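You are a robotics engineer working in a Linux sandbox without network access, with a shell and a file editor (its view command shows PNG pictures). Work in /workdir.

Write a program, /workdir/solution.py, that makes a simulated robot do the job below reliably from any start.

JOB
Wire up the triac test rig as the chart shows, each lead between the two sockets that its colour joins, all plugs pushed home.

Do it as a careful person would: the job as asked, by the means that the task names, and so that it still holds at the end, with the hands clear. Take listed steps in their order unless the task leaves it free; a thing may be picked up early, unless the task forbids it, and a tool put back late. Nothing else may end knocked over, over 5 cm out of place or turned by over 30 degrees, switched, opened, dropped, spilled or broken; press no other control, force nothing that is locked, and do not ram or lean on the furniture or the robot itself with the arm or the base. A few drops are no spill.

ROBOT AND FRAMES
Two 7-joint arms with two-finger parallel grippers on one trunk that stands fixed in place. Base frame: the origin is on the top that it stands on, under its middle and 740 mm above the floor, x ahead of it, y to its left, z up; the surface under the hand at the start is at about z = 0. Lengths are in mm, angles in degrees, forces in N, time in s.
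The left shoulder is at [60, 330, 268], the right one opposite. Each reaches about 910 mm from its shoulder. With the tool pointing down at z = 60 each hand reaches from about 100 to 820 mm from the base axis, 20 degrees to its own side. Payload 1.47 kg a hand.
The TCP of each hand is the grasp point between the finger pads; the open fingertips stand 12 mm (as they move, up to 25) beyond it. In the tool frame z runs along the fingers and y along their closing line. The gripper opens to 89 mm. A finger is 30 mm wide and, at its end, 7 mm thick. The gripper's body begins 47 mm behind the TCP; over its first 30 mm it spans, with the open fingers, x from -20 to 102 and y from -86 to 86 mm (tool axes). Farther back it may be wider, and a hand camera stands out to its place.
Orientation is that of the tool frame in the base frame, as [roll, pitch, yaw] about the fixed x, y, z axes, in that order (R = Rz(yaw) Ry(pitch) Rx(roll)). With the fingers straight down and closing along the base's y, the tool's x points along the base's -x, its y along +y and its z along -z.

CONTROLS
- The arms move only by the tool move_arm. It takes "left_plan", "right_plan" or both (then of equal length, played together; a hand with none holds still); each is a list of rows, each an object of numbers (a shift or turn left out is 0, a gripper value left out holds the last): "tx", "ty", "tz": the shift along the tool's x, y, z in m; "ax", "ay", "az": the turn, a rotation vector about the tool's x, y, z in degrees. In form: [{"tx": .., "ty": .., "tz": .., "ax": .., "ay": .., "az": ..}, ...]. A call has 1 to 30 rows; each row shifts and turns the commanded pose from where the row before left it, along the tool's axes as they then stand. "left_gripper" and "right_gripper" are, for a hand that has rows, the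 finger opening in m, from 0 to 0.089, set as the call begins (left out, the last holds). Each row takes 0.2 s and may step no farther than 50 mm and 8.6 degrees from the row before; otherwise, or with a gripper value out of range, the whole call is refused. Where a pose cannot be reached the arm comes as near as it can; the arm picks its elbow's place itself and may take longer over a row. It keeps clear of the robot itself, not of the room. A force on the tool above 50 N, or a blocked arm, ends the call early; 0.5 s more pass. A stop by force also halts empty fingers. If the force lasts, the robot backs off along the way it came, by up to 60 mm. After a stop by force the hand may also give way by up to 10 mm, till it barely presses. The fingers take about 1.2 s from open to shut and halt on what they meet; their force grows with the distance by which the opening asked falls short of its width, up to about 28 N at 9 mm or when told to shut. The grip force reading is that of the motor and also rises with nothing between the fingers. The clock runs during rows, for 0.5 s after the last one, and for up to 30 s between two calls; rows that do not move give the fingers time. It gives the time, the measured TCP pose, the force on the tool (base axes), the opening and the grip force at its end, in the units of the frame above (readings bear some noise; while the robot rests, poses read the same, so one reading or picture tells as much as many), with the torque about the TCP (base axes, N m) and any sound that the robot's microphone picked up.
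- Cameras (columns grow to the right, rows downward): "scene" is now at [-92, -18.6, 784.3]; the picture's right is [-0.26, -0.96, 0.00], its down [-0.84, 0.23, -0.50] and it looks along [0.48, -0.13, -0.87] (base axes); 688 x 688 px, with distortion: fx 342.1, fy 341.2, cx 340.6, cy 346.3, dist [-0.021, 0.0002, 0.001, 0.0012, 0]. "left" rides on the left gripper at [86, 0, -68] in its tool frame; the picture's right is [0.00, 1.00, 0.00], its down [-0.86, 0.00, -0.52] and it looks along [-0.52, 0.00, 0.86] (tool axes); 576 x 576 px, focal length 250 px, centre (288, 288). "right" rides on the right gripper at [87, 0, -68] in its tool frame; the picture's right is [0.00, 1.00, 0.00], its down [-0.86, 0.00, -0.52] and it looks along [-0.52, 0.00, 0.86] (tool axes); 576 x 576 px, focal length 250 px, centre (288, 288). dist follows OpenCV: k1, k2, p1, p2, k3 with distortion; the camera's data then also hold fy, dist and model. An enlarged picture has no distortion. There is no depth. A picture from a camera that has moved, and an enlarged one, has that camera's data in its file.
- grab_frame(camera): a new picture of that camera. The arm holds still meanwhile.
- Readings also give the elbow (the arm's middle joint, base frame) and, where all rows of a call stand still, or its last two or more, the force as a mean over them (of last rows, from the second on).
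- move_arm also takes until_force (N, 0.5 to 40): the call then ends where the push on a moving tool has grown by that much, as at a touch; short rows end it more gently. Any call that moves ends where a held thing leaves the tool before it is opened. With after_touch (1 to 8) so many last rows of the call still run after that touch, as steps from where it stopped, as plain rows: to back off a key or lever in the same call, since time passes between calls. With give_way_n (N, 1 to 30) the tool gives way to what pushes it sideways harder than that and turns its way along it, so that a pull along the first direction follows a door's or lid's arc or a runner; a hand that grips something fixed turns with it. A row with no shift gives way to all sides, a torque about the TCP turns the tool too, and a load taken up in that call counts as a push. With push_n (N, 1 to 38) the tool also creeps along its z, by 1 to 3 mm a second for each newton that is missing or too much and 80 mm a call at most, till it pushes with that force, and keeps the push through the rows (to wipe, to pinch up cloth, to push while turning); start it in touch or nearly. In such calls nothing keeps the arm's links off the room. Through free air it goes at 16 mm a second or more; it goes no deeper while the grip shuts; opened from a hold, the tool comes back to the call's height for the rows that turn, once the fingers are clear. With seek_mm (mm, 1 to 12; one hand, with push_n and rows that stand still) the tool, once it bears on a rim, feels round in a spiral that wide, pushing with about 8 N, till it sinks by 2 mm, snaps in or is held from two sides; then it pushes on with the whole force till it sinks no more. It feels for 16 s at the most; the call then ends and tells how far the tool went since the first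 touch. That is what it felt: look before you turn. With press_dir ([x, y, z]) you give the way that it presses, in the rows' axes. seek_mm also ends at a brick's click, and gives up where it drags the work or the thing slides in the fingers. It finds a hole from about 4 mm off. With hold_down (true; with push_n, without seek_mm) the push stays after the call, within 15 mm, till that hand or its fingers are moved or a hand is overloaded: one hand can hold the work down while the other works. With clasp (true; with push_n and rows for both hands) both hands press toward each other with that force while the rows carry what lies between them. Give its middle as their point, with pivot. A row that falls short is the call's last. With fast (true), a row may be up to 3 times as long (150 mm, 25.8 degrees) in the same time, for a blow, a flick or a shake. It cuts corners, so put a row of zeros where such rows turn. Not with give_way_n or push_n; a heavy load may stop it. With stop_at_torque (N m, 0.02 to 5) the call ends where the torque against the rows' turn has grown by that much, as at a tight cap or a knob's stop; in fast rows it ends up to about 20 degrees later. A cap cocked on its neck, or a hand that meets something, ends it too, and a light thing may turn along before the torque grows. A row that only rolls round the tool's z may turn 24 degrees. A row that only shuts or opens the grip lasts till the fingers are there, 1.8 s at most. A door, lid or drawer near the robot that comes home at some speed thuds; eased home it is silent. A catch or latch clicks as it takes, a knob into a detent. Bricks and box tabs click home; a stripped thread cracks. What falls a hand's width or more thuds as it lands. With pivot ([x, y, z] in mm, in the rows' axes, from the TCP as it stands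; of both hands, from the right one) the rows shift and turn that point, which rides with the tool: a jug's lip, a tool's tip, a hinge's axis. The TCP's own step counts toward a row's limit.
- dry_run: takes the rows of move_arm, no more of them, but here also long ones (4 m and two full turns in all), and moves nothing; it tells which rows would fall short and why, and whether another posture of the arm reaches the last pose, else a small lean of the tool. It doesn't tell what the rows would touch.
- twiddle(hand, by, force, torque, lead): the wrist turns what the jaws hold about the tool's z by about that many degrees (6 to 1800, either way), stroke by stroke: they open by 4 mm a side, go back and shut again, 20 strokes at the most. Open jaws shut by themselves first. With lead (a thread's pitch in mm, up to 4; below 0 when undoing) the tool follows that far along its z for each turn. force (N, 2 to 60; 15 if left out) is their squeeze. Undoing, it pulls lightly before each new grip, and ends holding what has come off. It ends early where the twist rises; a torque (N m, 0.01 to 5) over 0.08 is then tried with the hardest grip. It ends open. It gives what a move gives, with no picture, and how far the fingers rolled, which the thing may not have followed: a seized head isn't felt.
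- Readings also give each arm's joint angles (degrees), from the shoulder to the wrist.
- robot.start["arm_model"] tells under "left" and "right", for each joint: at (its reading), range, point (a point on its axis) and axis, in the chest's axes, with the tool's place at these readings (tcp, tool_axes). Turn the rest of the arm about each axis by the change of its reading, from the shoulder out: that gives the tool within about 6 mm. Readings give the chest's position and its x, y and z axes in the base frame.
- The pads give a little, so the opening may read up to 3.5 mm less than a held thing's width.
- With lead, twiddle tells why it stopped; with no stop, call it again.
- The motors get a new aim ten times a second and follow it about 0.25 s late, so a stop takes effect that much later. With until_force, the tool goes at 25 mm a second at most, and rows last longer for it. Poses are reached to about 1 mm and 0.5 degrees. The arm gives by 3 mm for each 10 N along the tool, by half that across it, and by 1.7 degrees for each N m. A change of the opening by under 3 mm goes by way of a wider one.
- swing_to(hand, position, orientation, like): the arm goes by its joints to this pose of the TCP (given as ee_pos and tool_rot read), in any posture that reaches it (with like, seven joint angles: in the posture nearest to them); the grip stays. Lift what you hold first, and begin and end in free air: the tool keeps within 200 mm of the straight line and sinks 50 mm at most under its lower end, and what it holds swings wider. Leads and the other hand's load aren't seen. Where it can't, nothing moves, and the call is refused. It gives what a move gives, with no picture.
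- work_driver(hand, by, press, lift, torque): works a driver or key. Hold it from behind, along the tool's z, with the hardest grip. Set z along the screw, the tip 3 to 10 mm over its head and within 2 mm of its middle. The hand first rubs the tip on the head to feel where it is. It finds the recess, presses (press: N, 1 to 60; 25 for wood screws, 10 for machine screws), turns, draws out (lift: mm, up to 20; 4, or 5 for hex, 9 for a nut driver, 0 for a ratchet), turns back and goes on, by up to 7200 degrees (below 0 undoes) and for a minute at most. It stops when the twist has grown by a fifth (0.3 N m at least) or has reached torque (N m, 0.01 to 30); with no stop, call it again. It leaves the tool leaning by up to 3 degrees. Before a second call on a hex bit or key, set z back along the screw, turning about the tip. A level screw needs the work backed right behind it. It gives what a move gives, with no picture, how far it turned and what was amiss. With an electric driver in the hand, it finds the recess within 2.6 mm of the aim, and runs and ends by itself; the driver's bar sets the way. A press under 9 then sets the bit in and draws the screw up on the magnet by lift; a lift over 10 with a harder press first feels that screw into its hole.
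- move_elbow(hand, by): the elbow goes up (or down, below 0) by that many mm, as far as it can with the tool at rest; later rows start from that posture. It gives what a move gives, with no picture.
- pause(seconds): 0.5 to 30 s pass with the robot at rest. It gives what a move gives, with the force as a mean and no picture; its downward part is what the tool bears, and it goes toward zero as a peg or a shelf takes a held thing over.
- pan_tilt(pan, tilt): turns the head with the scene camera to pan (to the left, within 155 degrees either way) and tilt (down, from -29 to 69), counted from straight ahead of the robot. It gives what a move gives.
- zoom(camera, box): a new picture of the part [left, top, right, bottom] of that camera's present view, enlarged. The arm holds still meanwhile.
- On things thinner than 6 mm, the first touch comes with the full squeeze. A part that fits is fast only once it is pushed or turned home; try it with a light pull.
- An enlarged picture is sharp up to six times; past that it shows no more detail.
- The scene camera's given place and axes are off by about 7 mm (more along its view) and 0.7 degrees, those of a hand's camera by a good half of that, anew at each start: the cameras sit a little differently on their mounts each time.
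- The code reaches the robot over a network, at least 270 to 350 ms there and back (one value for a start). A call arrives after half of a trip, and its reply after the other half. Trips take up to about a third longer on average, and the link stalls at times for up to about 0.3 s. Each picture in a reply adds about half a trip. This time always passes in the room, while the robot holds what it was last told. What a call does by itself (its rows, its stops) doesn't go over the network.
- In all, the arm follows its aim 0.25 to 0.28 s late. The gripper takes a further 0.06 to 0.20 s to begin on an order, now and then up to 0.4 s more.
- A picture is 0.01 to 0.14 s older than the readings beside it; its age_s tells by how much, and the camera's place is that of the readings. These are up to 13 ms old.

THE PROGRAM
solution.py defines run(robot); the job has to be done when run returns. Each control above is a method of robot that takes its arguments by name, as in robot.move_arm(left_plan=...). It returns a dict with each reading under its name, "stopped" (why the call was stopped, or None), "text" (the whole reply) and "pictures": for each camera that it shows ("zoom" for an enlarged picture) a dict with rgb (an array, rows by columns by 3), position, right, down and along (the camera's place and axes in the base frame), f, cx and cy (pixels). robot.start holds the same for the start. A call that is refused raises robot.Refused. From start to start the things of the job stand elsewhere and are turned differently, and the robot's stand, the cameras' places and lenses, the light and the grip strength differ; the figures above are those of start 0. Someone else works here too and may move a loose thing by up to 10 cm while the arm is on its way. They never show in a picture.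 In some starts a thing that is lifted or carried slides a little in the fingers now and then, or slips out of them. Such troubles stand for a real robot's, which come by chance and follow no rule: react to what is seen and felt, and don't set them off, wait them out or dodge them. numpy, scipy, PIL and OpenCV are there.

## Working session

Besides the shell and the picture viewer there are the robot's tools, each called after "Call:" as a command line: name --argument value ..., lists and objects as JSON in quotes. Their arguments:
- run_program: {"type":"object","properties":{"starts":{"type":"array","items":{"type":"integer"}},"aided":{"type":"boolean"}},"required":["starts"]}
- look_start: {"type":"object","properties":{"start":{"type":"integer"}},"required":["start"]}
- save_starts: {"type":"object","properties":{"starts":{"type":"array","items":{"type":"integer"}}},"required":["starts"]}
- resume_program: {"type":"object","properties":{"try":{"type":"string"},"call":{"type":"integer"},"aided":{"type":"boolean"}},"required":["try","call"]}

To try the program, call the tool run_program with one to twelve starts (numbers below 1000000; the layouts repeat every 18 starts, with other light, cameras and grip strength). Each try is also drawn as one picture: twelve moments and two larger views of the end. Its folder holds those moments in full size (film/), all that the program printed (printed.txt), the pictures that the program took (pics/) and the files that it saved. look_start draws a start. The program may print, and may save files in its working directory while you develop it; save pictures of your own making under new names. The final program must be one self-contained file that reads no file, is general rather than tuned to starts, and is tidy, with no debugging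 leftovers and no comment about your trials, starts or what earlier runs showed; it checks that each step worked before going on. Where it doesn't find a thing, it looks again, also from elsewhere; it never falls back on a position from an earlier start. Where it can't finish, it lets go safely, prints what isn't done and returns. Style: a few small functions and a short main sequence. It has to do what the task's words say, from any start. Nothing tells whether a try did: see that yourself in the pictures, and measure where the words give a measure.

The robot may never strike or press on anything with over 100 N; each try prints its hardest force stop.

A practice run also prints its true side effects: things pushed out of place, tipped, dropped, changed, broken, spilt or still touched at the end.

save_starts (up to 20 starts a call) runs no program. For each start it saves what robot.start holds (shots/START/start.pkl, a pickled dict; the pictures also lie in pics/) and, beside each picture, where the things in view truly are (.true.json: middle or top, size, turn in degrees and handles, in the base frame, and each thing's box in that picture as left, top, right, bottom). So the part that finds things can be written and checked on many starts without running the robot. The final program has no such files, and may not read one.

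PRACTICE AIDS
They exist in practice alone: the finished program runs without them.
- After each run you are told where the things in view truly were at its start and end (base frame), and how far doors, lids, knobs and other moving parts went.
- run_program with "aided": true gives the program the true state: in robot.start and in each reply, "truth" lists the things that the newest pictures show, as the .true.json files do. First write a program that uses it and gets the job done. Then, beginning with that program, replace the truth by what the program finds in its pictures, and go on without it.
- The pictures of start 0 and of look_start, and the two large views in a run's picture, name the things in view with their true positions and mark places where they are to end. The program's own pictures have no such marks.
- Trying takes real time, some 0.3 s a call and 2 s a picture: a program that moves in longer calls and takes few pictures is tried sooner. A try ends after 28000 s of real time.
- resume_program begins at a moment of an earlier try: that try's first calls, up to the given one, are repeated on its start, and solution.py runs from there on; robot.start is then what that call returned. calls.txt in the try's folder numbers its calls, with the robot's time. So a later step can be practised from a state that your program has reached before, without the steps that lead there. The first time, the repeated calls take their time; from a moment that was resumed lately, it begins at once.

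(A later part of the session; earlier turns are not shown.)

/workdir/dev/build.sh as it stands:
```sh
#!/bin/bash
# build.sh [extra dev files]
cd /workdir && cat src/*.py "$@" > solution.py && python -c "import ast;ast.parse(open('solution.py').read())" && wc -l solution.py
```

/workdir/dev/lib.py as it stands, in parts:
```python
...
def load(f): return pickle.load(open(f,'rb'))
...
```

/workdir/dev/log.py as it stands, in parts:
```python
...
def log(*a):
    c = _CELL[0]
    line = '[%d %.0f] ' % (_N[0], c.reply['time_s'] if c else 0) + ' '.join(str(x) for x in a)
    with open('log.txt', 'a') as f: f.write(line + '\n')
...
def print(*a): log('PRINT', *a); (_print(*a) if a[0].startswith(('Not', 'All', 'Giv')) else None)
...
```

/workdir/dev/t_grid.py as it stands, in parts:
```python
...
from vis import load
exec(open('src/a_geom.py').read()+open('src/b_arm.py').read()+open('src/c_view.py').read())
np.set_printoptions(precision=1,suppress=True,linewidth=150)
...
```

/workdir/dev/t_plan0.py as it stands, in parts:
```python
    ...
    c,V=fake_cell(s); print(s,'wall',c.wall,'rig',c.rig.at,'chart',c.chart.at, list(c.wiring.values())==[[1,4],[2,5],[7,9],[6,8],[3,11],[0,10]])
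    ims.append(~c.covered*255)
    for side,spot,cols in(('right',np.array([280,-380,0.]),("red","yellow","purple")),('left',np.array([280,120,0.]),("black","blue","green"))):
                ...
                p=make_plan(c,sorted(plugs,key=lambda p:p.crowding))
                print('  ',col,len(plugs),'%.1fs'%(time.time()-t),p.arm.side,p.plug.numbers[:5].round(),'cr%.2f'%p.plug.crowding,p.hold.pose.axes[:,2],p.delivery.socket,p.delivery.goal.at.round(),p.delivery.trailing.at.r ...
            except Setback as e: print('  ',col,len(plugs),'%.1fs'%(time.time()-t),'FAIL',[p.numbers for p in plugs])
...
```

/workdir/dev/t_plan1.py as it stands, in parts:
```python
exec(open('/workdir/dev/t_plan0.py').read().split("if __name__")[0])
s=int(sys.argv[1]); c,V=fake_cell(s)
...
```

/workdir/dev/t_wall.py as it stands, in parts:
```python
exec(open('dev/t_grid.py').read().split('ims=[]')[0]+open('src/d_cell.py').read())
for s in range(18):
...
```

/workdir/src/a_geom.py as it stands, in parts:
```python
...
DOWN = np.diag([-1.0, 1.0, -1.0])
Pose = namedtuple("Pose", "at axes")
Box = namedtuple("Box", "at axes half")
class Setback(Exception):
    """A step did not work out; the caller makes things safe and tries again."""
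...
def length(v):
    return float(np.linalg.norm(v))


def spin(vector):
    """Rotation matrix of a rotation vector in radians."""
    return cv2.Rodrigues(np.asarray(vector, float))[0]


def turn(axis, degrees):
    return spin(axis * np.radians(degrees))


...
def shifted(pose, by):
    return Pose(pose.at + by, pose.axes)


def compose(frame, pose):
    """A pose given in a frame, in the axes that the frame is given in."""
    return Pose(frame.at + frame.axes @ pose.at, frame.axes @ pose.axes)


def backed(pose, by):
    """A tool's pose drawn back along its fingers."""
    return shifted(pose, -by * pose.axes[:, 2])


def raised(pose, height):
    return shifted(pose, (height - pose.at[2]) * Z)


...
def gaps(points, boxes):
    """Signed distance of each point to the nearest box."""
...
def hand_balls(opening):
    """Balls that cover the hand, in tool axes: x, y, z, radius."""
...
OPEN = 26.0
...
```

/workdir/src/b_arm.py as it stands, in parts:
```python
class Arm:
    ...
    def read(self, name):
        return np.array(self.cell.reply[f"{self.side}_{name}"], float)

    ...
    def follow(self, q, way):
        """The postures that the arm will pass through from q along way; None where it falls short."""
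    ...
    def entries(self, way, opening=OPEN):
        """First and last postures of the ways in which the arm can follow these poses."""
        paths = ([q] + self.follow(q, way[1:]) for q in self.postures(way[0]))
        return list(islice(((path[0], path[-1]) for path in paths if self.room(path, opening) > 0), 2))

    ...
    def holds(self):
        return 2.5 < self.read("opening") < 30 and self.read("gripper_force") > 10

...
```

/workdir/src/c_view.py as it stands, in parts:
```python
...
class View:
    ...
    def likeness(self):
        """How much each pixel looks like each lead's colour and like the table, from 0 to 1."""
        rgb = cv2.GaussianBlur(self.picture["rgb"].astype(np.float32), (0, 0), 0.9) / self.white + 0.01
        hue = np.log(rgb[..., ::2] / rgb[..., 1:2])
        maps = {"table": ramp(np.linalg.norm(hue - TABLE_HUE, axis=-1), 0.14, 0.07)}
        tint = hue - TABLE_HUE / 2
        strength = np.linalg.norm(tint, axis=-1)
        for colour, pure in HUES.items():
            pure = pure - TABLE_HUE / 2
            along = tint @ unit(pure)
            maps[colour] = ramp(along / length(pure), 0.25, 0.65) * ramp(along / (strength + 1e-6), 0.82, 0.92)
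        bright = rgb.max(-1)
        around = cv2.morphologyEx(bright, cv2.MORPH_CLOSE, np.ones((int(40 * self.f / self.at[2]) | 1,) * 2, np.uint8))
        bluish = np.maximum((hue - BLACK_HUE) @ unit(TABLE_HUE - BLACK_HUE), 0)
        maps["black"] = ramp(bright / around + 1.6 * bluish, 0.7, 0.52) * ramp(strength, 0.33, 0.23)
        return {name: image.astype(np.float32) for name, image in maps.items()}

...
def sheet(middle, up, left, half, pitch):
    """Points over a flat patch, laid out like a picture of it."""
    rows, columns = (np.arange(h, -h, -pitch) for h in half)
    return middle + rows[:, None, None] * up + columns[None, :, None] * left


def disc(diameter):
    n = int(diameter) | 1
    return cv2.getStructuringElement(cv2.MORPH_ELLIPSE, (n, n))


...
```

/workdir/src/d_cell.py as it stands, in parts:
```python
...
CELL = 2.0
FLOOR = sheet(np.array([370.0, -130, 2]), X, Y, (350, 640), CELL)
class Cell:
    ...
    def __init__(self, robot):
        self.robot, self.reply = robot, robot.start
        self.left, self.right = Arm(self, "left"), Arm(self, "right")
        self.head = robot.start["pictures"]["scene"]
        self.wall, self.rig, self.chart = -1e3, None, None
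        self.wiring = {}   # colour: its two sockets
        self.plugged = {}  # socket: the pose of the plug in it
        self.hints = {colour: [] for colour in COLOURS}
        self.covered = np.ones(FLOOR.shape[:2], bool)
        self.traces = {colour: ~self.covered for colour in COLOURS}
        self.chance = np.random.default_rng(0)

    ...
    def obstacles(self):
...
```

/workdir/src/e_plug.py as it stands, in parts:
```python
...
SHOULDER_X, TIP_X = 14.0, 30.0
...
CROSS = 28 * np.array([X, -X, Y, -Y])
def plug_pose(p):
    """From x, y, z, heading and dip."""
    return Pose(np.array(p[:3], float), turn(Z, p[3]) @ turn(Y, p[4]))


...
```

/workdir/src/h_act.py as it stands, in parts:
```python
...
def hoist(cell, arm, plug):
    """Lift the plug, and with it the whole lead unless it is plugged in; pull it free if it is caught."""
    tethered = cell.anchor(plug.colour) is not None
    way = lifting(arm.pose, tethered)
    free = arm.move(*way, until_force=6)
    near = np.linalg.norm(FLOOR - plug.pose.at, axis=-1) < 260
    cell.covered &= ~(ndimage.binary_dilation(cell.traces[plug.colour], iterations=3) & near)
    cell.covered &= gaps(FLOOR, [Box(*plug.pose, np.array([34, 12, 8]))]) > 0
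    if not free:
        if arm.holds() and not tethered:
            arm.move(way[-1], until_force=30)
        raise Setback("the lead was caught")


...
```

View /tmp/a.png

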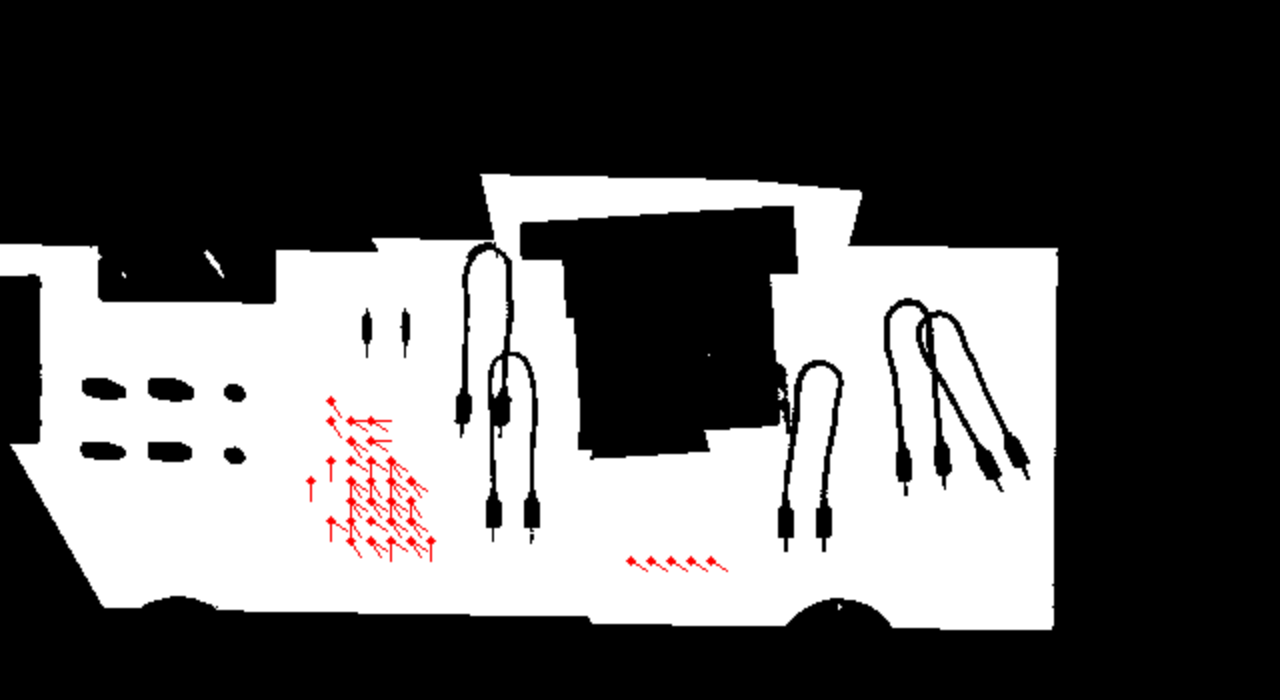

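```bash
cd /workdir && python - <<'E'
s=open('src/c_view.py').read()
s=s.replace('''        return {name: image''','''        maps["table"] *= 1 - maps["black"]
        return {name: image''')
open('src/c_view.py','w').write(s)
s=open('src/d_cell.py').read()
s=s.replace('''        self.chance =''','''        self.reachable = {}
        self.chance =''')
open('src/d_cell.py','w').write(s)
E
cat > src/g_plan.py <<'E'


# ---------------------------------------------------------------- planning

Hold = namedtuple("Hold", "pose opening")
Plan = namedtuple("Plan", "arm plug hold posture delivery")
Delivery = namedtuple("Delivery", "way goal socket trailing")
TETHER, LUMP = 255.0, 18.0


def holding(lean, flip=0, skew=0, lift=1.0):
    """The tool's pose in a plug's frame: leaning toward the cable, the pads' lowest corner lift above the plug's bed."""
    axes = turn(Z, skew) @ turn(Y, -lean) @ turn(Z, 180 + flip) @ DOWN
    cos, sin = np.cos(np.radians(lean)), np.sin(np.radians(lean))
    tips = np.array([np.sign(lean) * (12 - 15 * cos), 0, lift - 6 + 15 * abs(sin)])
    return Hold(Pose(tips - 25.5 * axes[:, 2], axes), OPEN + abs(skew) * 0.4)


def plugging_holds(lift):
    return [holding(lean, lift=lift) for lean in (51, 44, 38)]


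def moving_holds(lift):
    ways = product((0, 20, -20, 35, -35), (25, 0, 45, -20), (0, 180))
    return [holding(lean, flip, skew, lift) for skew, lean, flip in ways]


def floor_room(covered):
    """A function that tells how far points are from anything that covers the table."""
    distances = cv2.distanceTransform((~covered).astype(np.uint8), cv2.DIST_L2, 5) * CELL

    def room(points):
        cells = (FLOOR[0, 0, :2] - points[..., :2]) / CELL
        return ndimage.map_coordinates(distances, np.moveaxis(cells, -1, 0), order=1)
    return room


def lumps_but(cell, plug):
    """The room to what covers the table, leaving out cables and this plug."""
    covered = cell.covered & (gaps(FLOOR, [Box(plug.at * [1, 1, 0], plug.axes, np.array([22, 10, 30]))]) > 0)
    return floor_room(cv2.morphologyEx(covered.astype(np.uint8), cv2.MORPH_OPEN, disc(5)) > 0)


def hand_room(boxes, tool, opening, lumps=None):
    """The hand's least gap to boxes and lumps; tool.at may hold many places."""
    balls = hand_balls(opening)
    at, radius = tool.at[..., None, :] + balls[:, :3] @ tool.axes.T, balls[:, 3]
    room = gaps(at, boxes) - radius
    if lumps:
        room = np.minimum(room, np.hypot(lumps(at), np.maximum(at[..., 2] - LUMP, 0)) - radius)
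    return room.min(-1)


def approach(grasp):
    return [shifted(backed(grasp, 90), 70 * Z), backed(grasp, 90), grasp]


def hang(held):
    """How far below a hoisted plug the lead's other pin hangs."""
    return 320 + 52 * held.axes[2, 0]


def lifting(plug, tethered):
    return [shifted(plug, 35 * Z)] + [raised(plug, hang(plug) + 65)] * (not tethered)


def resting_places(cell, sockets, anchor=None):
    """Poses for a plug on the table, the roomiest first, where the left hand can take it for one of the sockets."""
    hold = holding(51 if min(sockets) < 6 else 42)
    cables, lumps, boxes = floor_room(cell.covered), lumps_but(cell, cell.rig), cell.obstacles()[1:]
    grid, scored = sheet(np.array([290.0, -20, 6]), X, Y, (160, 270), 15).reshape(-1, 3), []
    for heading in range(150, 391, 30):
        axes = turn(Z, heading)
        bed = grid[:, None] + np.outer([20, 0, -20], axes[:, 0])
        slack = 99 if anchor is None else TETHER - 35 - np.linalg.norm((grid - 35 * axes[:, 0] - anchor)[:, :2], axis=1)
        spares = np.broadcast_arrays(lumps(bed).min(1) - 20, slack, cables(bed).min(1))
        usable = (spares[0] > 0) & (spares[1] > 0)
        spares = [spare[usable] for spare in spares] + [hand_room(boxes, compose(Pose(grid[usable], axes), hold.pose), OPEN, lumps)]
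        scores = np.minimum(np.array(spares).T, [25, 60, 25, 14]) @ [1, 0.6, 0.8, 2.5] - abs(heading - 225) / 10
        scores += cell.chance.uniform(0, 5, len(scores)) - np.linalg.norm(grid[usable] - cell.rig.at, axis=1) / 20
        scored += [(score, at, heading) for score, at, room in zip(scores, grid[usable], spares[3]) if room > 2]
    given = []
    for _, at, heading in sorted(scored, key=lambda item: -item[0]):
        if all(length(at - old) > 40 or heading != way for old, way in given):
            given.append((at, heading))
            if cell.left.entries(approach(compose(plug_pose([*at, heading, 0]), hold.pose))):
                yield plug_pose([*at, heading, 0])


def laying(heading, dip, trailing):
    """Poses of a hoisted plug, turned so, that lay the lead's other plug down as wished."""
    held = plug_pose([*(trailing.at + 30 * trailing.axes[:, 0] + 52 * turn(Z, heading) @ X), heading, dip])
    touch = raised(held, hang(held))
    return [shifted(touch, 65 * Z), touch, shifted(touch, -70 * trailing.axes[:, 0] - 110 * Z)]


def plug_ins(cell, colour, start):
    """Ways for a lifted plug into one of its sockets."""
    empty = cell.empty(colour)
    for number in empty:
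        socket, others = cell.socket(number), [other for other in empty if other != number]
        homes = [plug_pose([*(socket + SHOULDER_X * Z), heading, 90]) for heading in (180, 155, 205, 130, 105)]
        if not others:
            for home in homes:
                high = raised(home, 155)
                yield Delivery([shifted(high, 0.6 * (start.at - high.at) * [1, 1, 0]), high], home, number, None)
        for trailing in islice(resting_places(cell, others, socket), 4) if others else []:
            for home, turned in product(homes, ((180, 60), (230, 30))):
                yield Delivery(laying(*turned, trailing) + [raised(home, 108)], home, number, trailing)


def lay_downs(cell, colour, start):
    """Ways for a lifted plug to a place from which it can be plugged in."""
    anchor, room = cell.anchor(colour), floor_room(cell.covered)
    for goal in islice(resting_places(cell, cell.empty(colour), anchor), 14):
        heading = heading_of(goal.axes[:, 0])
        if anchor is None:
            ring = [goal.at - 170 * turn(Z, angle) @ goal.axes[:, 0] for angle in range(-100, 101, 20)]
            for at in sorted(ring, key=lambda at: -room(at + 1.5 * CROSS).mean())[:2]:
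                trailing = plug_pose([*at, heading_of(at - goal.at), 0])
                yield Delivery(laying(heading, 0, trailing) + [raised(goal, 60)], goal, None, trailing)
        else:
            way = [raised(Pose((2 * start.at + goal.at) / 3, start.axes), 125), raised(goal, 90), raised(goal, 50)]
            yield Delivery(way, goal, None, None)


def leaving(tool):
    return [backed(tool, 35), shifted(backed(tool, 45), 90 * Z)]


def deliverable(arm, q, hold, deliveries):
    """The first delivery that the arm can make from a posture with this hold, or None."""
    boxes, postures = arm.cell.obstacles(), {(): q}
    for delivery in deliveries:
        way = [compose(pose, hold.pose) for pose in delivery.way + [delivery.goal]]
        if hand_room(boxes, way[-1], OPEN) < 0:
            continue
        key = ()
        for pose in way + leaving(way[-1]):
            before, key = postures[key], key + (pose.at.tobytes(), pose.axes.tobytes())
            if key not in postures:
                path = arm.follow(before, [pose])
                postures[key] = path[-1] if arm.room(path) > 0 else None
            if postures[key] is None:
                break
        else:
            return delivery
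    return None


def plan_with(cell, arm, plugs, holds, deliveries):
    """The first way for this arm to take one of the plugs and deliver it, or None."""
    boxes = cell.obstacles()
    for plug in plugs:
        lumps, options = lumps_but(cell, plug.pose), None
        for hold in holds(4.5 if plug.crowding > 0.02 else 1.0):
            grasp = compose(plug.pose, hold.pose)
            if hand_room(boxes, grasp, hold.opening, lumps) < 0:
                continue
            lifts = [compose(pose, hold.pose) for pose in lifting(plug.pose, cell.anchor(plug.colour) is not None)]
            for first, last in arm.entries(approach(grasp) + lifts, hold.opening):
                options = list(deliveries(cell, plug.colour, plug.pose)) if options is None else options
                delivery = deliverable(arm, last, hold, options)
                if delivery:
                    return Plan(arm, plug, hold, first, delivery)
    return None


def make_plan(cell, plugs):
    """Plug one of the plugs in if it lies well for that; otherwise move it to where it does."""
    level = [plug for plug in plugs if abs(plug.numbers[4]) < 12 and plug.crowding < 0.15]
    arms = [cell.left, cell.right] if plugs[0].pose.at[1] > -200 else [cell.right, cell.left]
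    tries = [(cell.left, level, plugging_holds, plug_ins)] + [(arm, plugs, moving_holds, lay_downs) for arm in arms]
    for arm, *choices in tries:
        plan = plan_with(cell, arm, *choices)
        if plan:
            return plan
    raise Setback(f"no hand can take a {plugs[0].colour} plug")
E
python - <<'E'
s=open('/workdir/src/a_geom.py').read()
s=s.replace('''def spin(''','''def heading_of(v):
    return float(np.degrees(np.arctan2(v[1], v[0])))


def spin(''')
open('/workdir/src/a_geom.py','w').write(s)
s=open('/workdir/src/h_act.py').read()
s=s.replace("way = lifting(arm.pose, tethered)","way = [compose(pose, arm.load[1].pose) for pose in lifting(plug.pose, tethered)]")
open('/workdir/src/h_act.py','w').write(s)
s=open('/workdir/dev/t_plan0.py').read()
s=s.replace("p.delivery.goal.at.round(),p.delivery.trailing.at.round())","p.delivery.goal.at[:2].round(),round(heading_of(p.delivery.goal.axes@[1,0,1])),p.delivery.trailing.at[:2].round(),round(heading_of(p.delivery.trailing.axes[:,0])))")
s=s.replace("print('  ',col,len(plugs),'%.1fs'%(time.time()-t),p.arm.side","print('  ',col,'%.0fs'%(time.time()-t),p.arm.side[0]").replace("p.plug.numbers[:5].round()","p.plug.numbers[:4].astype(int)")
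s=s.replace("    ims.append(~c","    print('   rest',{n:[p.at[:2].astype(int).tolist()+[round(heading_of(p.axes[:,0]))] for p in islice(resting_places(c,[m],c.socket(n)),2)] for n,m in((1,4),(2,5),(3,11))})\n    ims.append(~c")
open('/workdir/dev/t_plan0.py','w').write(s)
E
export OMP_NUM_THREADS=1 OPENBLAS_NUM_THREADS=1; (timeout 550 python dev/t_plan0.py "[0,2,4]" > /tmp/o1 2>&1 &  timeout 550 python dev/t_plan0.py "[5,9,15]" > /tmp/o2 2>&1; wait); cat /tmp/o1 /tmp/o2
```

```text
0 wall -542.0 rig [ 380.6 -153.3   48. ] chart [ 646.7 -261.9  112.9] True
   rest {1: [[405, 10, -120], [390, 25, -150]], 2: [[405, 10, -120], [405, 25, -150]], 3: [[225, -200, -60], [180, -185, -120]]}
   red 4s r [ 198 -313    6  179] cr0.01 [ 0.4  0.  -0.9] None [ 165. -200.] -120 [195. -33.] 80
   yellow 4s r [ 261 -430    6  186] cr0.00 [ 0.4  0.  -0.9] None [ 165. -215.] -120 [135. -48.] 100
   purple 3s r [ 255 -475    6  208] cr0.00 [ 0.4  0.  -0.9] None [ 165. -215.] -120 [195. -48.] 80
   black none
   blue 1s l [208  18   6 179] cr0.00 [ 0.7  0.  -0.7] 6 [335. -61.] 180 [165. -95.] -120
   green 2s l [312  48   6 176] cr0.00 [ 0.8  0.  -0.6] 7 [337. -99.] 180 [ 180. -110.] -90
2 wall -490.0 rig [363.7 -90.5  48. ] chart [602.6 -63.9 112.9] True
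   rest {1: [[345, 85, -150], [390, 85, -120]], 2: [[345, 85, -150], [390, 85, -120]], 3: [[330, -275, -90], [165, -140, -120]]}
   red none
   yellow 4s r [ 213 -380    6  183] cr0.00 [ 0.4  0.  -0.9] None [ 150. -155.] -120 [ 280. -264.] -40
   purple 4s r [ 274 -421    6  168] cr0.00 [ 0.4  0.1 -0.9] None [ 150. -140.] -120 [ 280. -249.] -40
   black 2s l [182 140   6 155] cr0.00 [ 0.8  0.  -0.6] 0 [400.   4.] 180 [330.  70.] -120
   blue 3s l [305 130   6 159] cr0.00 [ 0.7  0.  -0.7] 6 [325.   5.] 180 [195. -95.] -60
   green 2s l [206  22   6 184] cr0.00 [ 0.6  0.  -0.8] 9 [ 323. -109.] 180 [165. -95.] -120
4 wall -590.0 rig [ 410.7 -197.4   48. ] chart [ 672.5 -198.4  112.9] True
   rest {1: [[405, -35, -150], [420, -35, -120]], 2: [[405, -35, -150], [420, -35, -120]], 3: [[405, -35, -150], [420, -35, -120]]}
   red 3s r [ 202 -299    6  187] cr0.00 [ 0.4  0.  -0.9] None [ 180. -125.] -150 [180.  45.] 90
   yellow 3s r [ 257 -397    6  210] cr0.11 [ 0.4  0.  -0.9] None [ 225. -155.] -90 [167.   5.] 110
   purple 4s r [ 193 -475    6  201] cr0.00 [ 0.4  0.  -0.9] None [ 195. -170.] -120 [165.  -3.] 100
   black 1s l [256 140   6 188] cr0.00 [ 0.8  0.  -0.6] 0 [ 457. -107.] 180 [405. -35.] -150
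   blue 3s l [166  -2   2 196] cr0.00 [-0.3  0.  -0.9] None [ 240. -140.] -90 [182.  20.] 110
   green 2s l [257  16   6 181] cr0.13 [ 0.8  0.  -0.6] 7 [ 378. -136.] 180 [ 210. -125.] -120
5 wall -542.0 rig [ 380.3 -155.2   48. ] chart [ 635.4 -115.3  112.9] True
   rest {1: [[300, 40, -150], [285, 40, 180]], 2: [[300, 40, -150], [285, 40, 180]], 3: [[195, -140, 180], [195, -140, -150]]}
   red 3s r [ 189 -253    6  210] cr0.00 [ 0.3 -0.2 -0.9] None [ 165. -125.] -120 [195.  42.] 80
   yellow 3s r [ 207 -414    6  189] cr0.00 [ 0.4  0.  -0.9] None [ 165. -110.] -120 [250.  37.] 60
   purple 7s r [ 225 -472    6  177] cr0.00 [ 0.4  0.1 -0.9] None [315.  55.] -120 [155. 113.] 160
   black 5s l [294 161   6 150] cr0.00 [ 0.8  0.  -0.6] 0 [411. -59.] 155 [315.  55.] -120
   blue 2s l [168  14   6 166] cr0.00 [ 0.8  0.  -0.6] 6 [336. -62.] 180 [300.  55.] -120
   green 2s l [375  45   6 207] cr0.00 [ 0.8  0.  -0.6] 7 [ 338. -100.] 180 [300.  40.] -150
9 wall -590.0 rig [ 363.2 -187.3   48. ] chart [ 614.7 -195.4  112.9] True
   rest {1: [[375, -5, -150], [390, -20, -90]], 2: [[375, -20, -150], [390, -20, -120]], 3: [[210, -260, -60], [165, -230, -120]]}
   red 2 8.6s FAIL [array([ 161.7, -363.7,    6. ,  154.1,    0. ,    0.3]), array([ 178.3, -329.4,    6. ,  154. ,    0. ,    0.2])]
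   yellow 5s r [ 247 -450    6  191] cr0.08 [ 0.4  0.  -0.9] None [180. -95.] -90 [180.  75.] 90
   purple none
   black 2s l [203 151   6 172] cr0.00 [ 0.8  0.  -0.6] 0 [397. -92.] 180 [360.  40.] -150
   blue none
   green 8s l [282  -3   6 186] cr0.00 [ 0.4  0.  -0.9] None [ 165. -140.] -120 [195.  27.] 80
15 wall -642.0 rig [ 364.9 -259.6   48. ] chart [ 612.7 -245.8  112.9] True
   rest {1: [[375, -65, -150], [405, -65, -120]], 2: [[375, -65, -150], [405, -80, -30]], 3: [[165, -275, -120], [195, -215, 180]]}
   red 6s r [ 189 -390    6  219] cr0.00 [ 0.3 -0.2 -0.9] None [420. -50.] -90 [253. -80.] -170
   yellow 5s r [ 171 -496    6  220] cr0.00 [ 0.7  0.  -0.7] None [ 180. -125.] -120 [150.  42.] 100
   purple none
   black 2s l [327  86   6 173] cr0.00 [ 0.8  0.  -0.6] 0 [ 405. -167.] 180 [405. -65.] -150
   blue 2s l [218  18   6 173] cr0.00 [ 0.8  0.  -0.6] 6 [ 330. -163.] 180 [390. -65.] -150
   green none
```

```bash
cd /workdir && dev/build.sh dev/log.py
```

```text
1191 solution.py
```

Call:
run_program --starts '[0,4,5]' --aided true

```text
start 0: the program ran to its end; ended at 3564 s after 1514 calls; force stops 2, the hardest at 56 N; side effects: rig case was pushed out of place; picture: runs/014_start0/film.png
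truly, at the start (base frame, mm): black lead middle [484.0, 129.0, 3.0]; black plug middle [386.0, 146.0, 6.0], turned -89.0 degrees; black plug middle [386.0, 108.0, 6.0], turned -89.0 degrees; blue lead middle [303.0, 0.0, 3.0]; blue plug middle [205.0, 19.0, 6.0], turned -90.0 degrees; blue plug middle [205.0, -19.0, 6.0], turned -90.0 degrees; green lead middle [405.0, 26.0, 3.0]; green plug middle [308.0, 50.0, 6.0], turned -93.0 degrees; green plug middle [307.0, 12.0, 6.0], turned -93.0 degrees; red lead middle [291.0, -301.0, 3.0]; red plug middle [193.0, -276.0, 6.0], turned -89.0 degrees; red plug middle [194.0, -314.0, 6.0], turned -89.0 degrees; yellow lead middle [351.0, -400.0, 4.0]; yellow plug middle [251.0, -392.0, 6.0], turned -85.0 degrees; yellow plug middle [258.0, -430.0, 6.0], turned -84.0 degrees; purple lead middle [346.0, -447.0, 4.0]
truly, at the end (base frame, mm): black lead middle [309.0, 47.0, 19.0]; black plug middle [211.0, 27.0, 9.0], turned -67.0 degrees; black plug middle [306.0, 19.0, 6.0], turned -149.0 degrees; blue lead middle [456.0, 51.0, 95.0]; blue plug middle [395.0, 34.0, 59.0], turned -82.0 degrees; blue plug middle [471.0, 35.0, 58.0], turned 176.0 degrees; green lead middle [459.0, 49.0, 104.0]; green plug middle [433.0, 35.0, 58.0], turned -2.0 degrees; green plug middle [509.0, 36.0, 58.0], turned 128.0 degrees; red lead middle [380.0, 70.0, 65.0]; red plug middle [278.0, 66.0, 7.0], turned -87.0 degrees; red plug middle [431.0, 110.0, 60.0], turned -87.0 degrees; yellow lead middle [518.0, 135.0, 84.0]; yellow plug middle [584.0, 245.0, 15.0], turned -135.0 degrees; yellow plug middle [469.0, 110.0, 59.0], turned 3.0 degrees; purple lead middle [288.0, -419.0, 4.0]
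Not done: the red, purple, black lead.

start 4: the program ran to its end; ended at 5467 s after 2431 calls; force stops 0; side effects: none; picture: runs/014_start4/film.png
truly, at the start (base frame, mm): black lead middle [346.0, 174.0, 3.0]; black plug middle [246.0, 178.0, 6.0], turned -82.0 degrees; black plug middle [252.0, 140.0, 6.0], turned -82.0 degrees; blue lead middle [261.0, 12.0, 3.0]; blue plug middle [163.0, -2.0, 6.0], turned -72.0 degrees; blue plug middle [175.0, -38.0, 6.0], turned -72.0 degrees; green lead middle [351.0, 0.0, 4.0]; green plug middle [253.0, 17.0, 6.0], turned -88.0 degrees; green plug middle [253.0, -25.0, 6.0], turned -87.0 degrees; red lead middle [280.0, -263.0, 38.0]; red plug middle [195.0, -262.0, 6.0], turned -83.0 degrees; red plug middle [199.0, -299.0, 6.0], turned -83.0 degrees; yellow lead middle [348.0, -367.0, 4.0]; yellow plug middle [254.0, -399.0, 6.0], turned -61.0 degrees; yellow plug middle [272.0, -432.0, 6.0], turned -60.0 degrees; purple lead middle [273.0, -423.0, 3.0]
truly, at the end (base frame, mm): black lead middle [407.0, -159.0, 93.0]; black plug middle [458.0, -108.0, 58.0], turned -90.0 degrees; black plug middle [364.0, -249.0, 58.0], turned -113.0 degrees; blue lead middle [371.0, -95.0, 76.0]; blue plug middle [373.0, -173.0, 58.0], turned -87.0 degrees; blue plug middle [383.0, -98.0, 58.0], turned -88.0 degrees; green lead middle [334.0, -129.0, 54.0]; green plug middle [223.0, -164.0, 6.0], turned 158.0 degrees; green plug middle [378.0, -136.0, 58.0], turned -177.0 degrees; red lead middle [432.0, -89.0, 43.0]; red plug middle [303.0, -73.0, 6.0], turned -49.0 degrees; red plug middle [453.0, -145.0, 58.0], turned -88.0 degrees; yellow lead middle [365.0, -153.0, 68.0]; yellow plug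 middle [448.0, -183.0, 58.0], turned 6.0 degrees; yellow plug middle [288.0, -246.0, 11.0], turned 176.0 degrees; purple lead middle [408.0, -292.0, 72.0]
Not done: the red, yellow, green lead.

start 5: the program ran to its end; ended at 4626 s after 1772 calls; force stops 0; side effects: none; picture: runs/014_start5/film.png
truly, at the start (base frame, mm): black lead middle [385.0, 132.0, 3.0]; black plug middle [310.0, 197.0, 6.0], turned -120.0 degrees; black plug middle [291.0, 164.0, 6.0], turned -120.0 degrees; blue lead middle [256.0, -16.0, 3.0]; blue plug middle [164.0, 16.0, 6.0], turned -104.0 degrees; blue plug middle [155.0, -21.0, 6.0], turned -104.0 degrees; green lead middle [467.0, 71.0, 3.0]; green plug middle [371.0, 44.0, 6.0], turned -63.0 degrees; green plug middle [388.0, 10.0, 6.0], turned -63.0 degrees; red lead middle [261.0, -190.0, 3.0]; red plug middle [167.0, -222.0, 6.0], turned -60.0 degrees; red plug middle [186.0, -255.0, 6.0], turned -60.0 degrees; yellow lead middle [296.0, -379.0, 3.0]; yellow plug middle [196.0, -377.0, 6.0], turned -80.0 degrees; yellow plug middle [203.0, -415.0, 6.0], turned -80.0 degrees; purple lead middle [318.0, -495.0, 3.0]
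truly, at the end (base frame, mm): black lead middle [378.0, -115.0, 75.0]; black plug middle [343.0, -213.0, 58.0], turned 114.0 degrees; black plug middle [411.0, -58.0, 58.0], turned -84.0 degrees; blue lead middle [386.0, -105.0, 79.0]; blue plug middle [340.0, -138.0, 58.0], turned -88.0 degrees; blue plug middle [336.0, -62.0, 58.0], turned -93.0 degrees; green lead middle [315.0, -129.0, 76.0]; green plug middle [338.0, -100.0, 58.0], turned -88.0 degrees; green plug middle [341.0, -176.0, 58.0], turned -167.0 degrees; red lead middle [439.0, -45.0, 54.0]; red plug middle [374.0, -13.0, 9.0], turned -29.0 degrees; red plug middle [413.0, -96.0, 59.0], turned 92.0 degrees; yellow lead middle [412.0, -41.0, 49.0]; yellow plug middle [358.0, -5.0, 7.0], turned -11.0 degrees; yellow plug middle [415.0, -134.0, 58.0], turned -173.0 degrees; purple lead middle [196.0, 71.0, 20.0]
Not done: the red, yellow, purple lead.
```

```bash
cd /workdir && wc -l runs/014_*/log.txt && ls runs/014_start0 | head -5 && cut -c1-260 runs/014_start0/log.txt | head -75
```

```text
   726 runs/014_start0/log.txt
  1195 runs/014_start4/log.txt
   683 runs/014_start5/log.txt
  2604 total
calls.txt
film
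film.png
log.txt
pics
[20 28]   glance [ 220.3 -153.1    0. ]
[24 32]   glance [260.   96.9   0. ]
[28 40]   glance [260. 240.   0.]
[45 76]   glance [ 280. -412.    0.]
[48 81] survey rig [ 380.3 -153.1   48. ] wall -542.0 chart [ 659.4 -265.1  112.9] {'red': [1, 4], 'yellow': [2, 5], 'green': [7, 9], 'blue': [6, 8], 'purple': [3, 11], 'black': [0, 10]} [-0.1 -0.7 13.8 -0.1 -0.   0.4] [ 1.6  4.1 -8.  -0.2 -0.1  0.1] {'red': [
[48 81] ADVANCE red []
[48 81]   glance [ 197. -276.    0.]
[54 93]   plug red [ 197.8 -314.5    6.   180.9    0.     0.3] crowd 0.00 ['0051', '0054'] err [0.2 0.6 0. ] dh -0.1 tilt 90
[54 93]   plug red [ 197.4 -276.6    6.   180.6    0.     0.2] crowd 0.02 ['0051', '0054'] err [-0.4  0.6  0. ] dh -0.4 tilt 90
[54 93]   PLAN 3.7s right [ 198. -315.    6.] h181 toolz [0.42, 0.0, -0.91] q [  4. -32.  -0. 152.   1.  85.   2.] socket None goal [ 165. -125.    6.] h240 trail [195.  42.   6.] h80
[59 106]   plug red [ 197.7 -314.8    6.   180.7    0.     0.2] crowd 0.00 ['0051', '0054', '0059'] err [0.3 0.8 0. ] dh -0.3 tilt 90
[62 112]   gripped 12.0 26.9 F [0.  0.1 0.6]
[71 150] ADVANCE red []
[71 150]   glance [ 165. -125.    0.]
[78 164]   plug red [ 136.9 -118.2    6.   244.     0.     0.3] crowd 0.00 ['0075', '0078'] err [-0.2  0.  -1. ] dh 1.0 tilt 90
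[78 164]   PLAN 1.8s left [ 137. -118.    6.] h244 toolz [0.78, 0.0, -0.63] q [  57.  -18.   -1.  159.   82.   42. -127.] socket 1 goal [411. -94.  62.] h180 trail [375.  10.   6.] h270
[83 174]   plug red [ 137.1 -118.3    6.   244.     0.     0.3] crowd 0.00 ['0075', '0078', '0083'] err [-0.3  0.2 -1. ] dh 1.0 tilt 90
[86 180]   gripped 12.0 27.3 F [ 0.2 -0.3  0.5]
[94 218]     move_arm {'push_n': 16, 'seek_mm': 6} stopped in row 2 (left hand): it sank and bears again, or is held from two sides; the commanded pose is now th ['the left tool went since the first touch: [-1.8, -0.7, -7.1]', 'heard: snap'] F [0.6, 0.1, -0.1]
[94 218]   PUSH True [-1.2 -0.9 -0.9] F [ 0.6  0.1 -0.1] open 12.0
[96 222] ADVANCE red [1]
[96 222]   glance [375.  10.   0.]
[102 232]   plug red [386.8 -17.5   8.1 183.3  17.3   0.5] crowd 0.49 ['0099', '0102'] err [ 0.7  0.8 -2. ] dh 90.3 tilt 74
[102 232]   settle none red [412.3 -95.9  60.  124.8   0.    0.5] ['0099', '0102']
[102 232]   settle none red [ 435.1 -104.1   96.7  199.1    0.     0.5] ['0099', '0102']
[102 232]   settle none red [ 432.9 -108.2   87.3  177.6    0.     0.5] ['0099', '0102']
[102 232] PRINT red lead: no hand can take a red plug
[102 232] ADVANCE red [1]
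[102 232]   glance [385.  -17.5   0. ]
[108 245]   plug red [386.7 -17.3   8.  183.   14.9   0.6] crowd 0.40 ['0105', '0108'] err [ 0.7  0.5 -1.9] dh 90.0 tilt 74
[108 245]   settle none red [412.8 -96.3  58.3 130.3   0.    0.5] ['0105', '0108']
[108 245]   settle none red [ 432.9 -101.3   99.2  197.7    0.     0.5] ['0105', '0108']
[108 245] PRINT red lead: no hand can take a red plug
[108 245] ADVANCE red [1]
[108 245]   glance [384.5 -16.5   0. ]
[114 257]   plug red [386.6 -17.1   8.7 183.2  15.7   0.6] crowd 0.39 ['0111', '0114'] err [ 0.6  0.3 -1.3] dh 90.2 tilt 74
[114 257]   settle none red [412.7 -96.   58.9 130.7   0.    0.5] ['0111', '0114']
[114 257]   settle none red [ 431.5 -100.8   99.5  196.1    0.     0.5] ['0111', '0114']
[114 257] PRINT red lead: no hand can take a red plug
[114 257] ADVANCE yellow [1]
[114 257]   glance [ 486.  -189.5    0. ]
[120 271]   settle none yellow [ 461.6 -155.    53.1  273.8    0.     0.5] ['0117', '0120']
[120 271]   settle none yellow [ 460.5 -139.9   53.6   98.9    0.     0.5] ['0117', '0120']
[120 271]   glance [ 463. -118.    0.]
[126 283]   settle none yellow [ 461.4 -155.3   54.3  272.2    0.     0.5] ['0123', '0126']
[126 283]   settle none yellow [ 460.4 -139.6   54.    96.5    0.     0.5] ['0123', '0126']
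[126 283]   glance [ 261.  -432.5    0. ]
[133 304]   plug yellow [ 261.8 -430.7    6.   186.6    0.     0.1] crowd 0.00 ['0130', '0133'] err [0.3 1.1 0. ] dh 0.6 tilt 90
[133 304]   plug yellow [ 255.3 -392.5    6.   185.3    0.    -0. ] crowd 0.03 ['0130', '0133'] err [-0.2  0.9  0. ] dh 0.3 tilt 90
[133 304]   PLAN 4.8s right [ 262. -431.    6.] h187 toolz [0.42, 0.0, -0.91] q [-14. -16.   0. 140.  -8.  80. 163.] socket None goal [ 210. -185.    6.] h300 trail [ 80. -76.   6.] h140
[138 322]   plug yellow [ 261.7 -430.6    6.   186.5    0.     0.1] crowd 0.00 ['0130', '0133', '0138'] err [0.4 1.  0. ] dh 0.5 tilt 90
[141 329]   gripped 12.3 27.9 F [-0.4 -0.6  0.1]
[148 363]     move_arm {'until_force': 3} stopped in row 3 (right hand): the force on the tool changed by as much as was asked; the commanded pose now l [] F [0.7, 0.1, 0.0] [-0.7, 0.6, 1.5]
[150 368] ADVANCE yellow [1]
[150 368]   glance [ 210. -185.    0.]
[157 380]   plug yellow [ 210.6 -200.3    7.2  273.7    6.8   -0.2] crowd 0.00 ['0154', '0157'] err [-0.7 -0.1 -0.4] dh -0.3 tilt 83
[157 380]   PLAN 2.0s left [ 211. -200.    7.] h274 toolz [0.78, 0.0, -0.63] q [  82.   -5.   -4.  143.  106.    6. -112.] socket 2 goal [ 414. -132.   62.] h180 trail [435.  70.   6.] h30
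[163 395]   plug yellow [ 210.7 -200.4    7.5  273.7    5.6   -0.1] crowd 0.00 ['0154', '0157', '0163'] err [-0.6 -0.   0. ] dh -0.3 tilt 83
[166 402]   gripped 12.0 28.2 F [ 0.  -0.3 -0.5]
[174 442]     move_arm {'push_n': 16, 'seek_mm': 6} stopped in row 2 (left hand): it sank and bears again, or is held from two sides; the commanded pose is now th ['the left tool went since the first touch: [3.5, 1.5, -11.0]'] F [-0.5, -0.2, 0.1] [-0.6, -0.2, 
[174 442]   PUSH False [2.8 0.5 5. ] F [-0.5 -0.2  0.1] open 12.0
[178 456]     move_arm {'push_n': 16, 'seek_mm': 11} stopped in row 2 (left hand): it sank and bears again, or is held from two sides; the commanded pose is now th ['the left tool went since the first touch: [0.7, 0.3, -18.5]', 'heard: snap'] F [-0.4, -0.1, 0.
[178 456]   PUSH True [-0.   0.3 -2.4] F [-0.4 -0.1  0.3] open 12.0
[180 460] ADVANCE yellow [1, 2]
[180 460]   glance [435.  70.   0.]
[186 470]   plug yellow [461.2  77.3  11.3  85.4  16.2  -0.5] crowd 0.00 ['0183', '0186'] err [-0.7  0.4 -1. ] dh 51.4 tilt 69
[186 470]   PLAN 3.0s left [461.  77.  11.] h85 toolz [0.42, 0.0, -0.91] q [ 39.   8.  -1. 112.  -8.  65. 126.] socket None goal [ 195. -185.    6.] h270 trail None
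[191 486]   plug yellow [461.8  77.2  10.1  83.7  19.3  -0.1] crowd 0.00 ['0183', '0186', '0191'] err [-0.3 -0.3 -2.5] dh 49.7 tilt 69
[194 493]   gripped 12.0 28.0 F [ 0.2 -0.7  0.1]
[201 511] ADVANCE yellow [1, 2]
[201 511]   glance [ 195. -185.    0.]
[208 524]   plug yellow [ 220.4 -176.5    6.   274.2    0.    -0.1] crowd 0.00 ['0205', '0208'] err [-0.6 -0.3 -1. ] dh -179.8 tilt 90
[208 524]   PLAN 2.7s left [ 220. -176.    6.] h274 toolz [0.42, 0.0, -0.91] q [ 72.  -7.  -2. 142.  17.  22. -30.] socket None goal [405.  25.   6.] h210 trail None
[213 536]   plug yellow [ 220.5 -176.6    6.   274.4    0.     0.1] crowd 0.00 ['0205', '0208', '0213'] err [-0.4 -0.2 -1. ] dh -179.6 tilt 90
[216 542]   gripped 11.9 28.4 F [ 0.2  0.3 -0.4]
```

```bash
cd /workdir
cat > dev/v.py <<'E'
import sys,cv2,numpy as np
run=sys.argv[1]; cols=int(sys.argv[2]); size=int(sys.argv[3]); ims=[]
for t in sys.argv[4:]:
    r=run
    if ':' in t: r,t=t.split(':'); r=run.split('_')[0]+'_start'+r
    im=cv2.imread(f'/workdir/runs/{r}/v{int(t):04d}.png'); im=cv2.resize(im,(size,size),interpolation=cv2.INTER_AREA); cv2.putText(im,r.split('t')[-1]+':'+t,(4,18),0,.6,(0,0,255),2); ims.append(im)
while len(ims)%cols: ims.append(ims[0]*0)
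cv2.imwrite('/tmp/a.png',np.vstack([np.hstack(ims[i:i+cols]) for i in range(0,len(ims),cols)]))
E
python dev/v.py 014_start0 3 520 75 99 102 154 183 205; grep -h -E "PRINT" runs/014_*/log.txt | cut -d' ' -f6- | cut -c1-90| sort | uniq -c | sort -rn; grep -h PUSH runs/014_*/log.txt | cut -c1-60 | paste - - | head -40
```

```text
     24 no hand can take a yellow plug
     17 no hand can take a red plug
     14 the plug does not go into its socket
     12 no hand can take a purple plug
      9 the plug does not sit well in the fingers
      6 no hand can take a black plug
      5 no hand can take a green plug
      4 the lead was caught
      4 no hand can take a blue plug
      3 the fingers met something on their way to the plug
      3 no loose green plug is to be seen
      2 the fingers closed on nothing
      2 no loose yellow plug is to be seen
      1 the red, yellow, purple lead.
      1 the red, yellow, green lead.
      1 the red, purple, black lead.
      1 the plug is no longer where it was seen
      1 the left arm was stopped: stopped in row 8 (left hand): the held thing left the tool; the 
      1 the left arm finds no way
[94 218]   PUSH True [-1.2 -0.9 -0.9] F [ 0.6  0.1 -0.1] ope	[174 442]   PUSH False [2.8 0.5 5. ] F [-0.5 -0.2  0.1] open
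[178 456]   PUSH True [-0.   0.3 -2.4] F [-0.4 -0.1  0.3] op	[376 957]   PUSH True [-0.5 -0.4 -0.5] F [0.  0.1 0.6] open 
[526 1281]   PUSH False [1.  0.  1.6] F [ 0.8 -1.1 -0.2] ope	[530 1293]   PUSH False [-0.6 -0.4  0.6] F [0.3 0.1 1.9] ope
[585 1449]   PUSH False [-0.5 -0.5  1.8] F [1.1 0.5 0.6] ope	[589 1458]   PUSH False [-0.6 -1.2  1.9] F [-0.3  1.1  1.1] 
[621 1562]   PUSH False [-2.9  0.5  2.8] F [ 0.  -0.5  0.6] 	[625 1570]   PUSH False [-2.3  1.5  4.3] F [-0.5 -0.9  0.2] 
[725 1809]   PUSH True [-1.2  0.2 -1. ] F [-0.2  0.1  0.9] o	[830 2038]   PUSH False [-1.1  1.   3.5] F [0.4 0.5 0. ] ope
[834 2048]   PUSH True [-0.1  0.9 -0.4] F [ 0.7 -1.5  1.7] o	[881 2182]   PUSH True [ 1.2 -0.2 -0.3] F [-0.5  1.1  0.1] o
[923 2282]   PUSH False [-2.7 -0.5  6. ] F [-1.1 -0.5  0.9] 	[927 2290]   PUSH False [-1.8 -0.9  5.8] F [-0.1  0.1  0.7] 
[973 2393]   PUSH True [ 2.4 -0.6  3. ] F [ 0.5 -0.8  1.7] o	[1018 2490]   PUSH False [-1.  -0.9  4.7] F [-0.5 -0.3 -0.1]
[1022 2499]   PUSH True [-0.8 -0.5 -0.6] F [ 0.1 -0.5 -0.4] 	[1259 3011]   PUSH False [ -6.5   7.2 -32.2] F [0.8 3.4 7.4]
[1263 3035]   PUSH False [ -5.7  16.  -32.1] F [-3.3  0.1 10	[87 242]   PUSH True [ 1.4 -1.3 -0.2] F [0.6 0.3 0.6] open 1
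[302 781]   PUSH True [-1.3 -0.8  0.4] F [-0.2 -0.4  0. ] op	[533 1348]   PUSH False [-0.6 -3.3  6.1] F [-0.8  0.4  1.2] 
[537 1356]   PUSH False [-0.3 -0.5  5.6] F [-0.1 -0.3  1.6] 	[573 1460]   PUSH True [-1.8 -1.1 -0.4] F [ 0.  -1.1 -0.3] o
[636 1611]   PUSH True [-0.1 -0.4  0.9] F [-0.3 -0.9  0.3] o	[709 1802]   PUSH True [ 1.2 -0.7 -0.2] F [0.1 1.  1.4] open
[831 2080]   PUSH False [-7.2  0.7 -2.9] F [0.7 0.4 0.4] ope	[835 2104]   PUSH False [ 3.9 -4.5 -2.4] F [3.4 3.5 6.8] ope
[890 2250]   PUSH False [-189.4  -40.8  250. ] F [-0.2 -0.1 	[894 2267]   PUSH False [-170.6  -37.   251.4] F [0.  0.1 0.
[937 2374]   PUSH True [ 1.6 -1.3 -1.7] F [0.6 0.  0.2] open	[1163 2860]   PUSH True [-0.7 -1.1 -0.5] F [ 0.3 -0.1  1. ] 
[1326 3184]   PUSH False [-2.5 -1.8  4.8] F [-0.4  1.3  1.4]	[1330 3193]   PUSH False [-2.4 -1.9  4.5] F [0.  1.5 0.7] op
[1494 3538]   PUSH False [-2.  -0.   4.6] F [-0.3 -0.7  1.3]	[1498 3546]   PUSH False [-2.2  0.1  4.2] F [0.7 0.8 0.7] op
[1524 3610]   PUSH False [-1.6  2.5  9.4] F [-0.8  0.3  1.3]	[1528 3629]   PUSH True [ 0.9 -1.2  2.3] F [ 1.5 -0.6  1.2] 
[2215 5055]   PUSH True [-1.7 -1.4  0.5] F [1.1 0.7 0.7] ope	[145 382]   PUSH True [-0.4 -0.9 -0.4] F [0.8 0.9 0.4] open 
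[416 1174]   PUSH True [ 1.8 -0.5 -1.7] F [-0.9  1.3  1.4] o	[457 1284]   PUSH True [ 1.5  0.4 -1.2] F [0.6 0.1 1.7] open
[481 1355]   PUSH True [-0.3 -0.5 -0.6] F [-0.8  0.9  0.7] o	[629 1695]   PUSH False [-0.1  1.8  4.6] F [ 0.  -0.5  0.2] 
[633 1705]   PUSH True [0.5 1.  0.4] F [0.5 0.  1.8] open 11	[657 1776]   PUSH True [-1.  -0.9 -1.5] F [-0.1 -0.7  1. ] o
[678 1820]   PUSH True [-0.7 -0.9  0.6] F [-0.8  0.1  0.4] o	[702 1887]   PUSH True [-1.6 -0.9  0.5] F [0.3 1.2 1.5] open
[913 2404]   PUSH False [0.7 0.1 4.1] F [ 0.4 -0.6  0.5] ope	[917 2419]   PUSH False [ 1.7 -1.7  2.6] F [0.8 0.6 1.6] ope
[997 2660]   PUSH False [ 1.4 -0.8  3.5] F [ 0.1  0.  -0.1] 	[1001 2672]   PUSH False [ 2.6 -0.5  3.9] F [0.6 0.3 0. ] op
[1133 2987]   PUSH False [2.3 1.5 2.5] F [0.7 0.3 0.8] open 	[1137 2998]   PUSH False [ 2.  -0.2  2.1] F [-0.4  0.5  1. ]
[1183 3094]   PUSH False [-4.8  1.  -4.3] F [-0.2 -0.2  0.4]	[1187 3118]   PUSH False [-4.9 -5.4 -4. ] F [ 3.4 -1.5  6.9]
```

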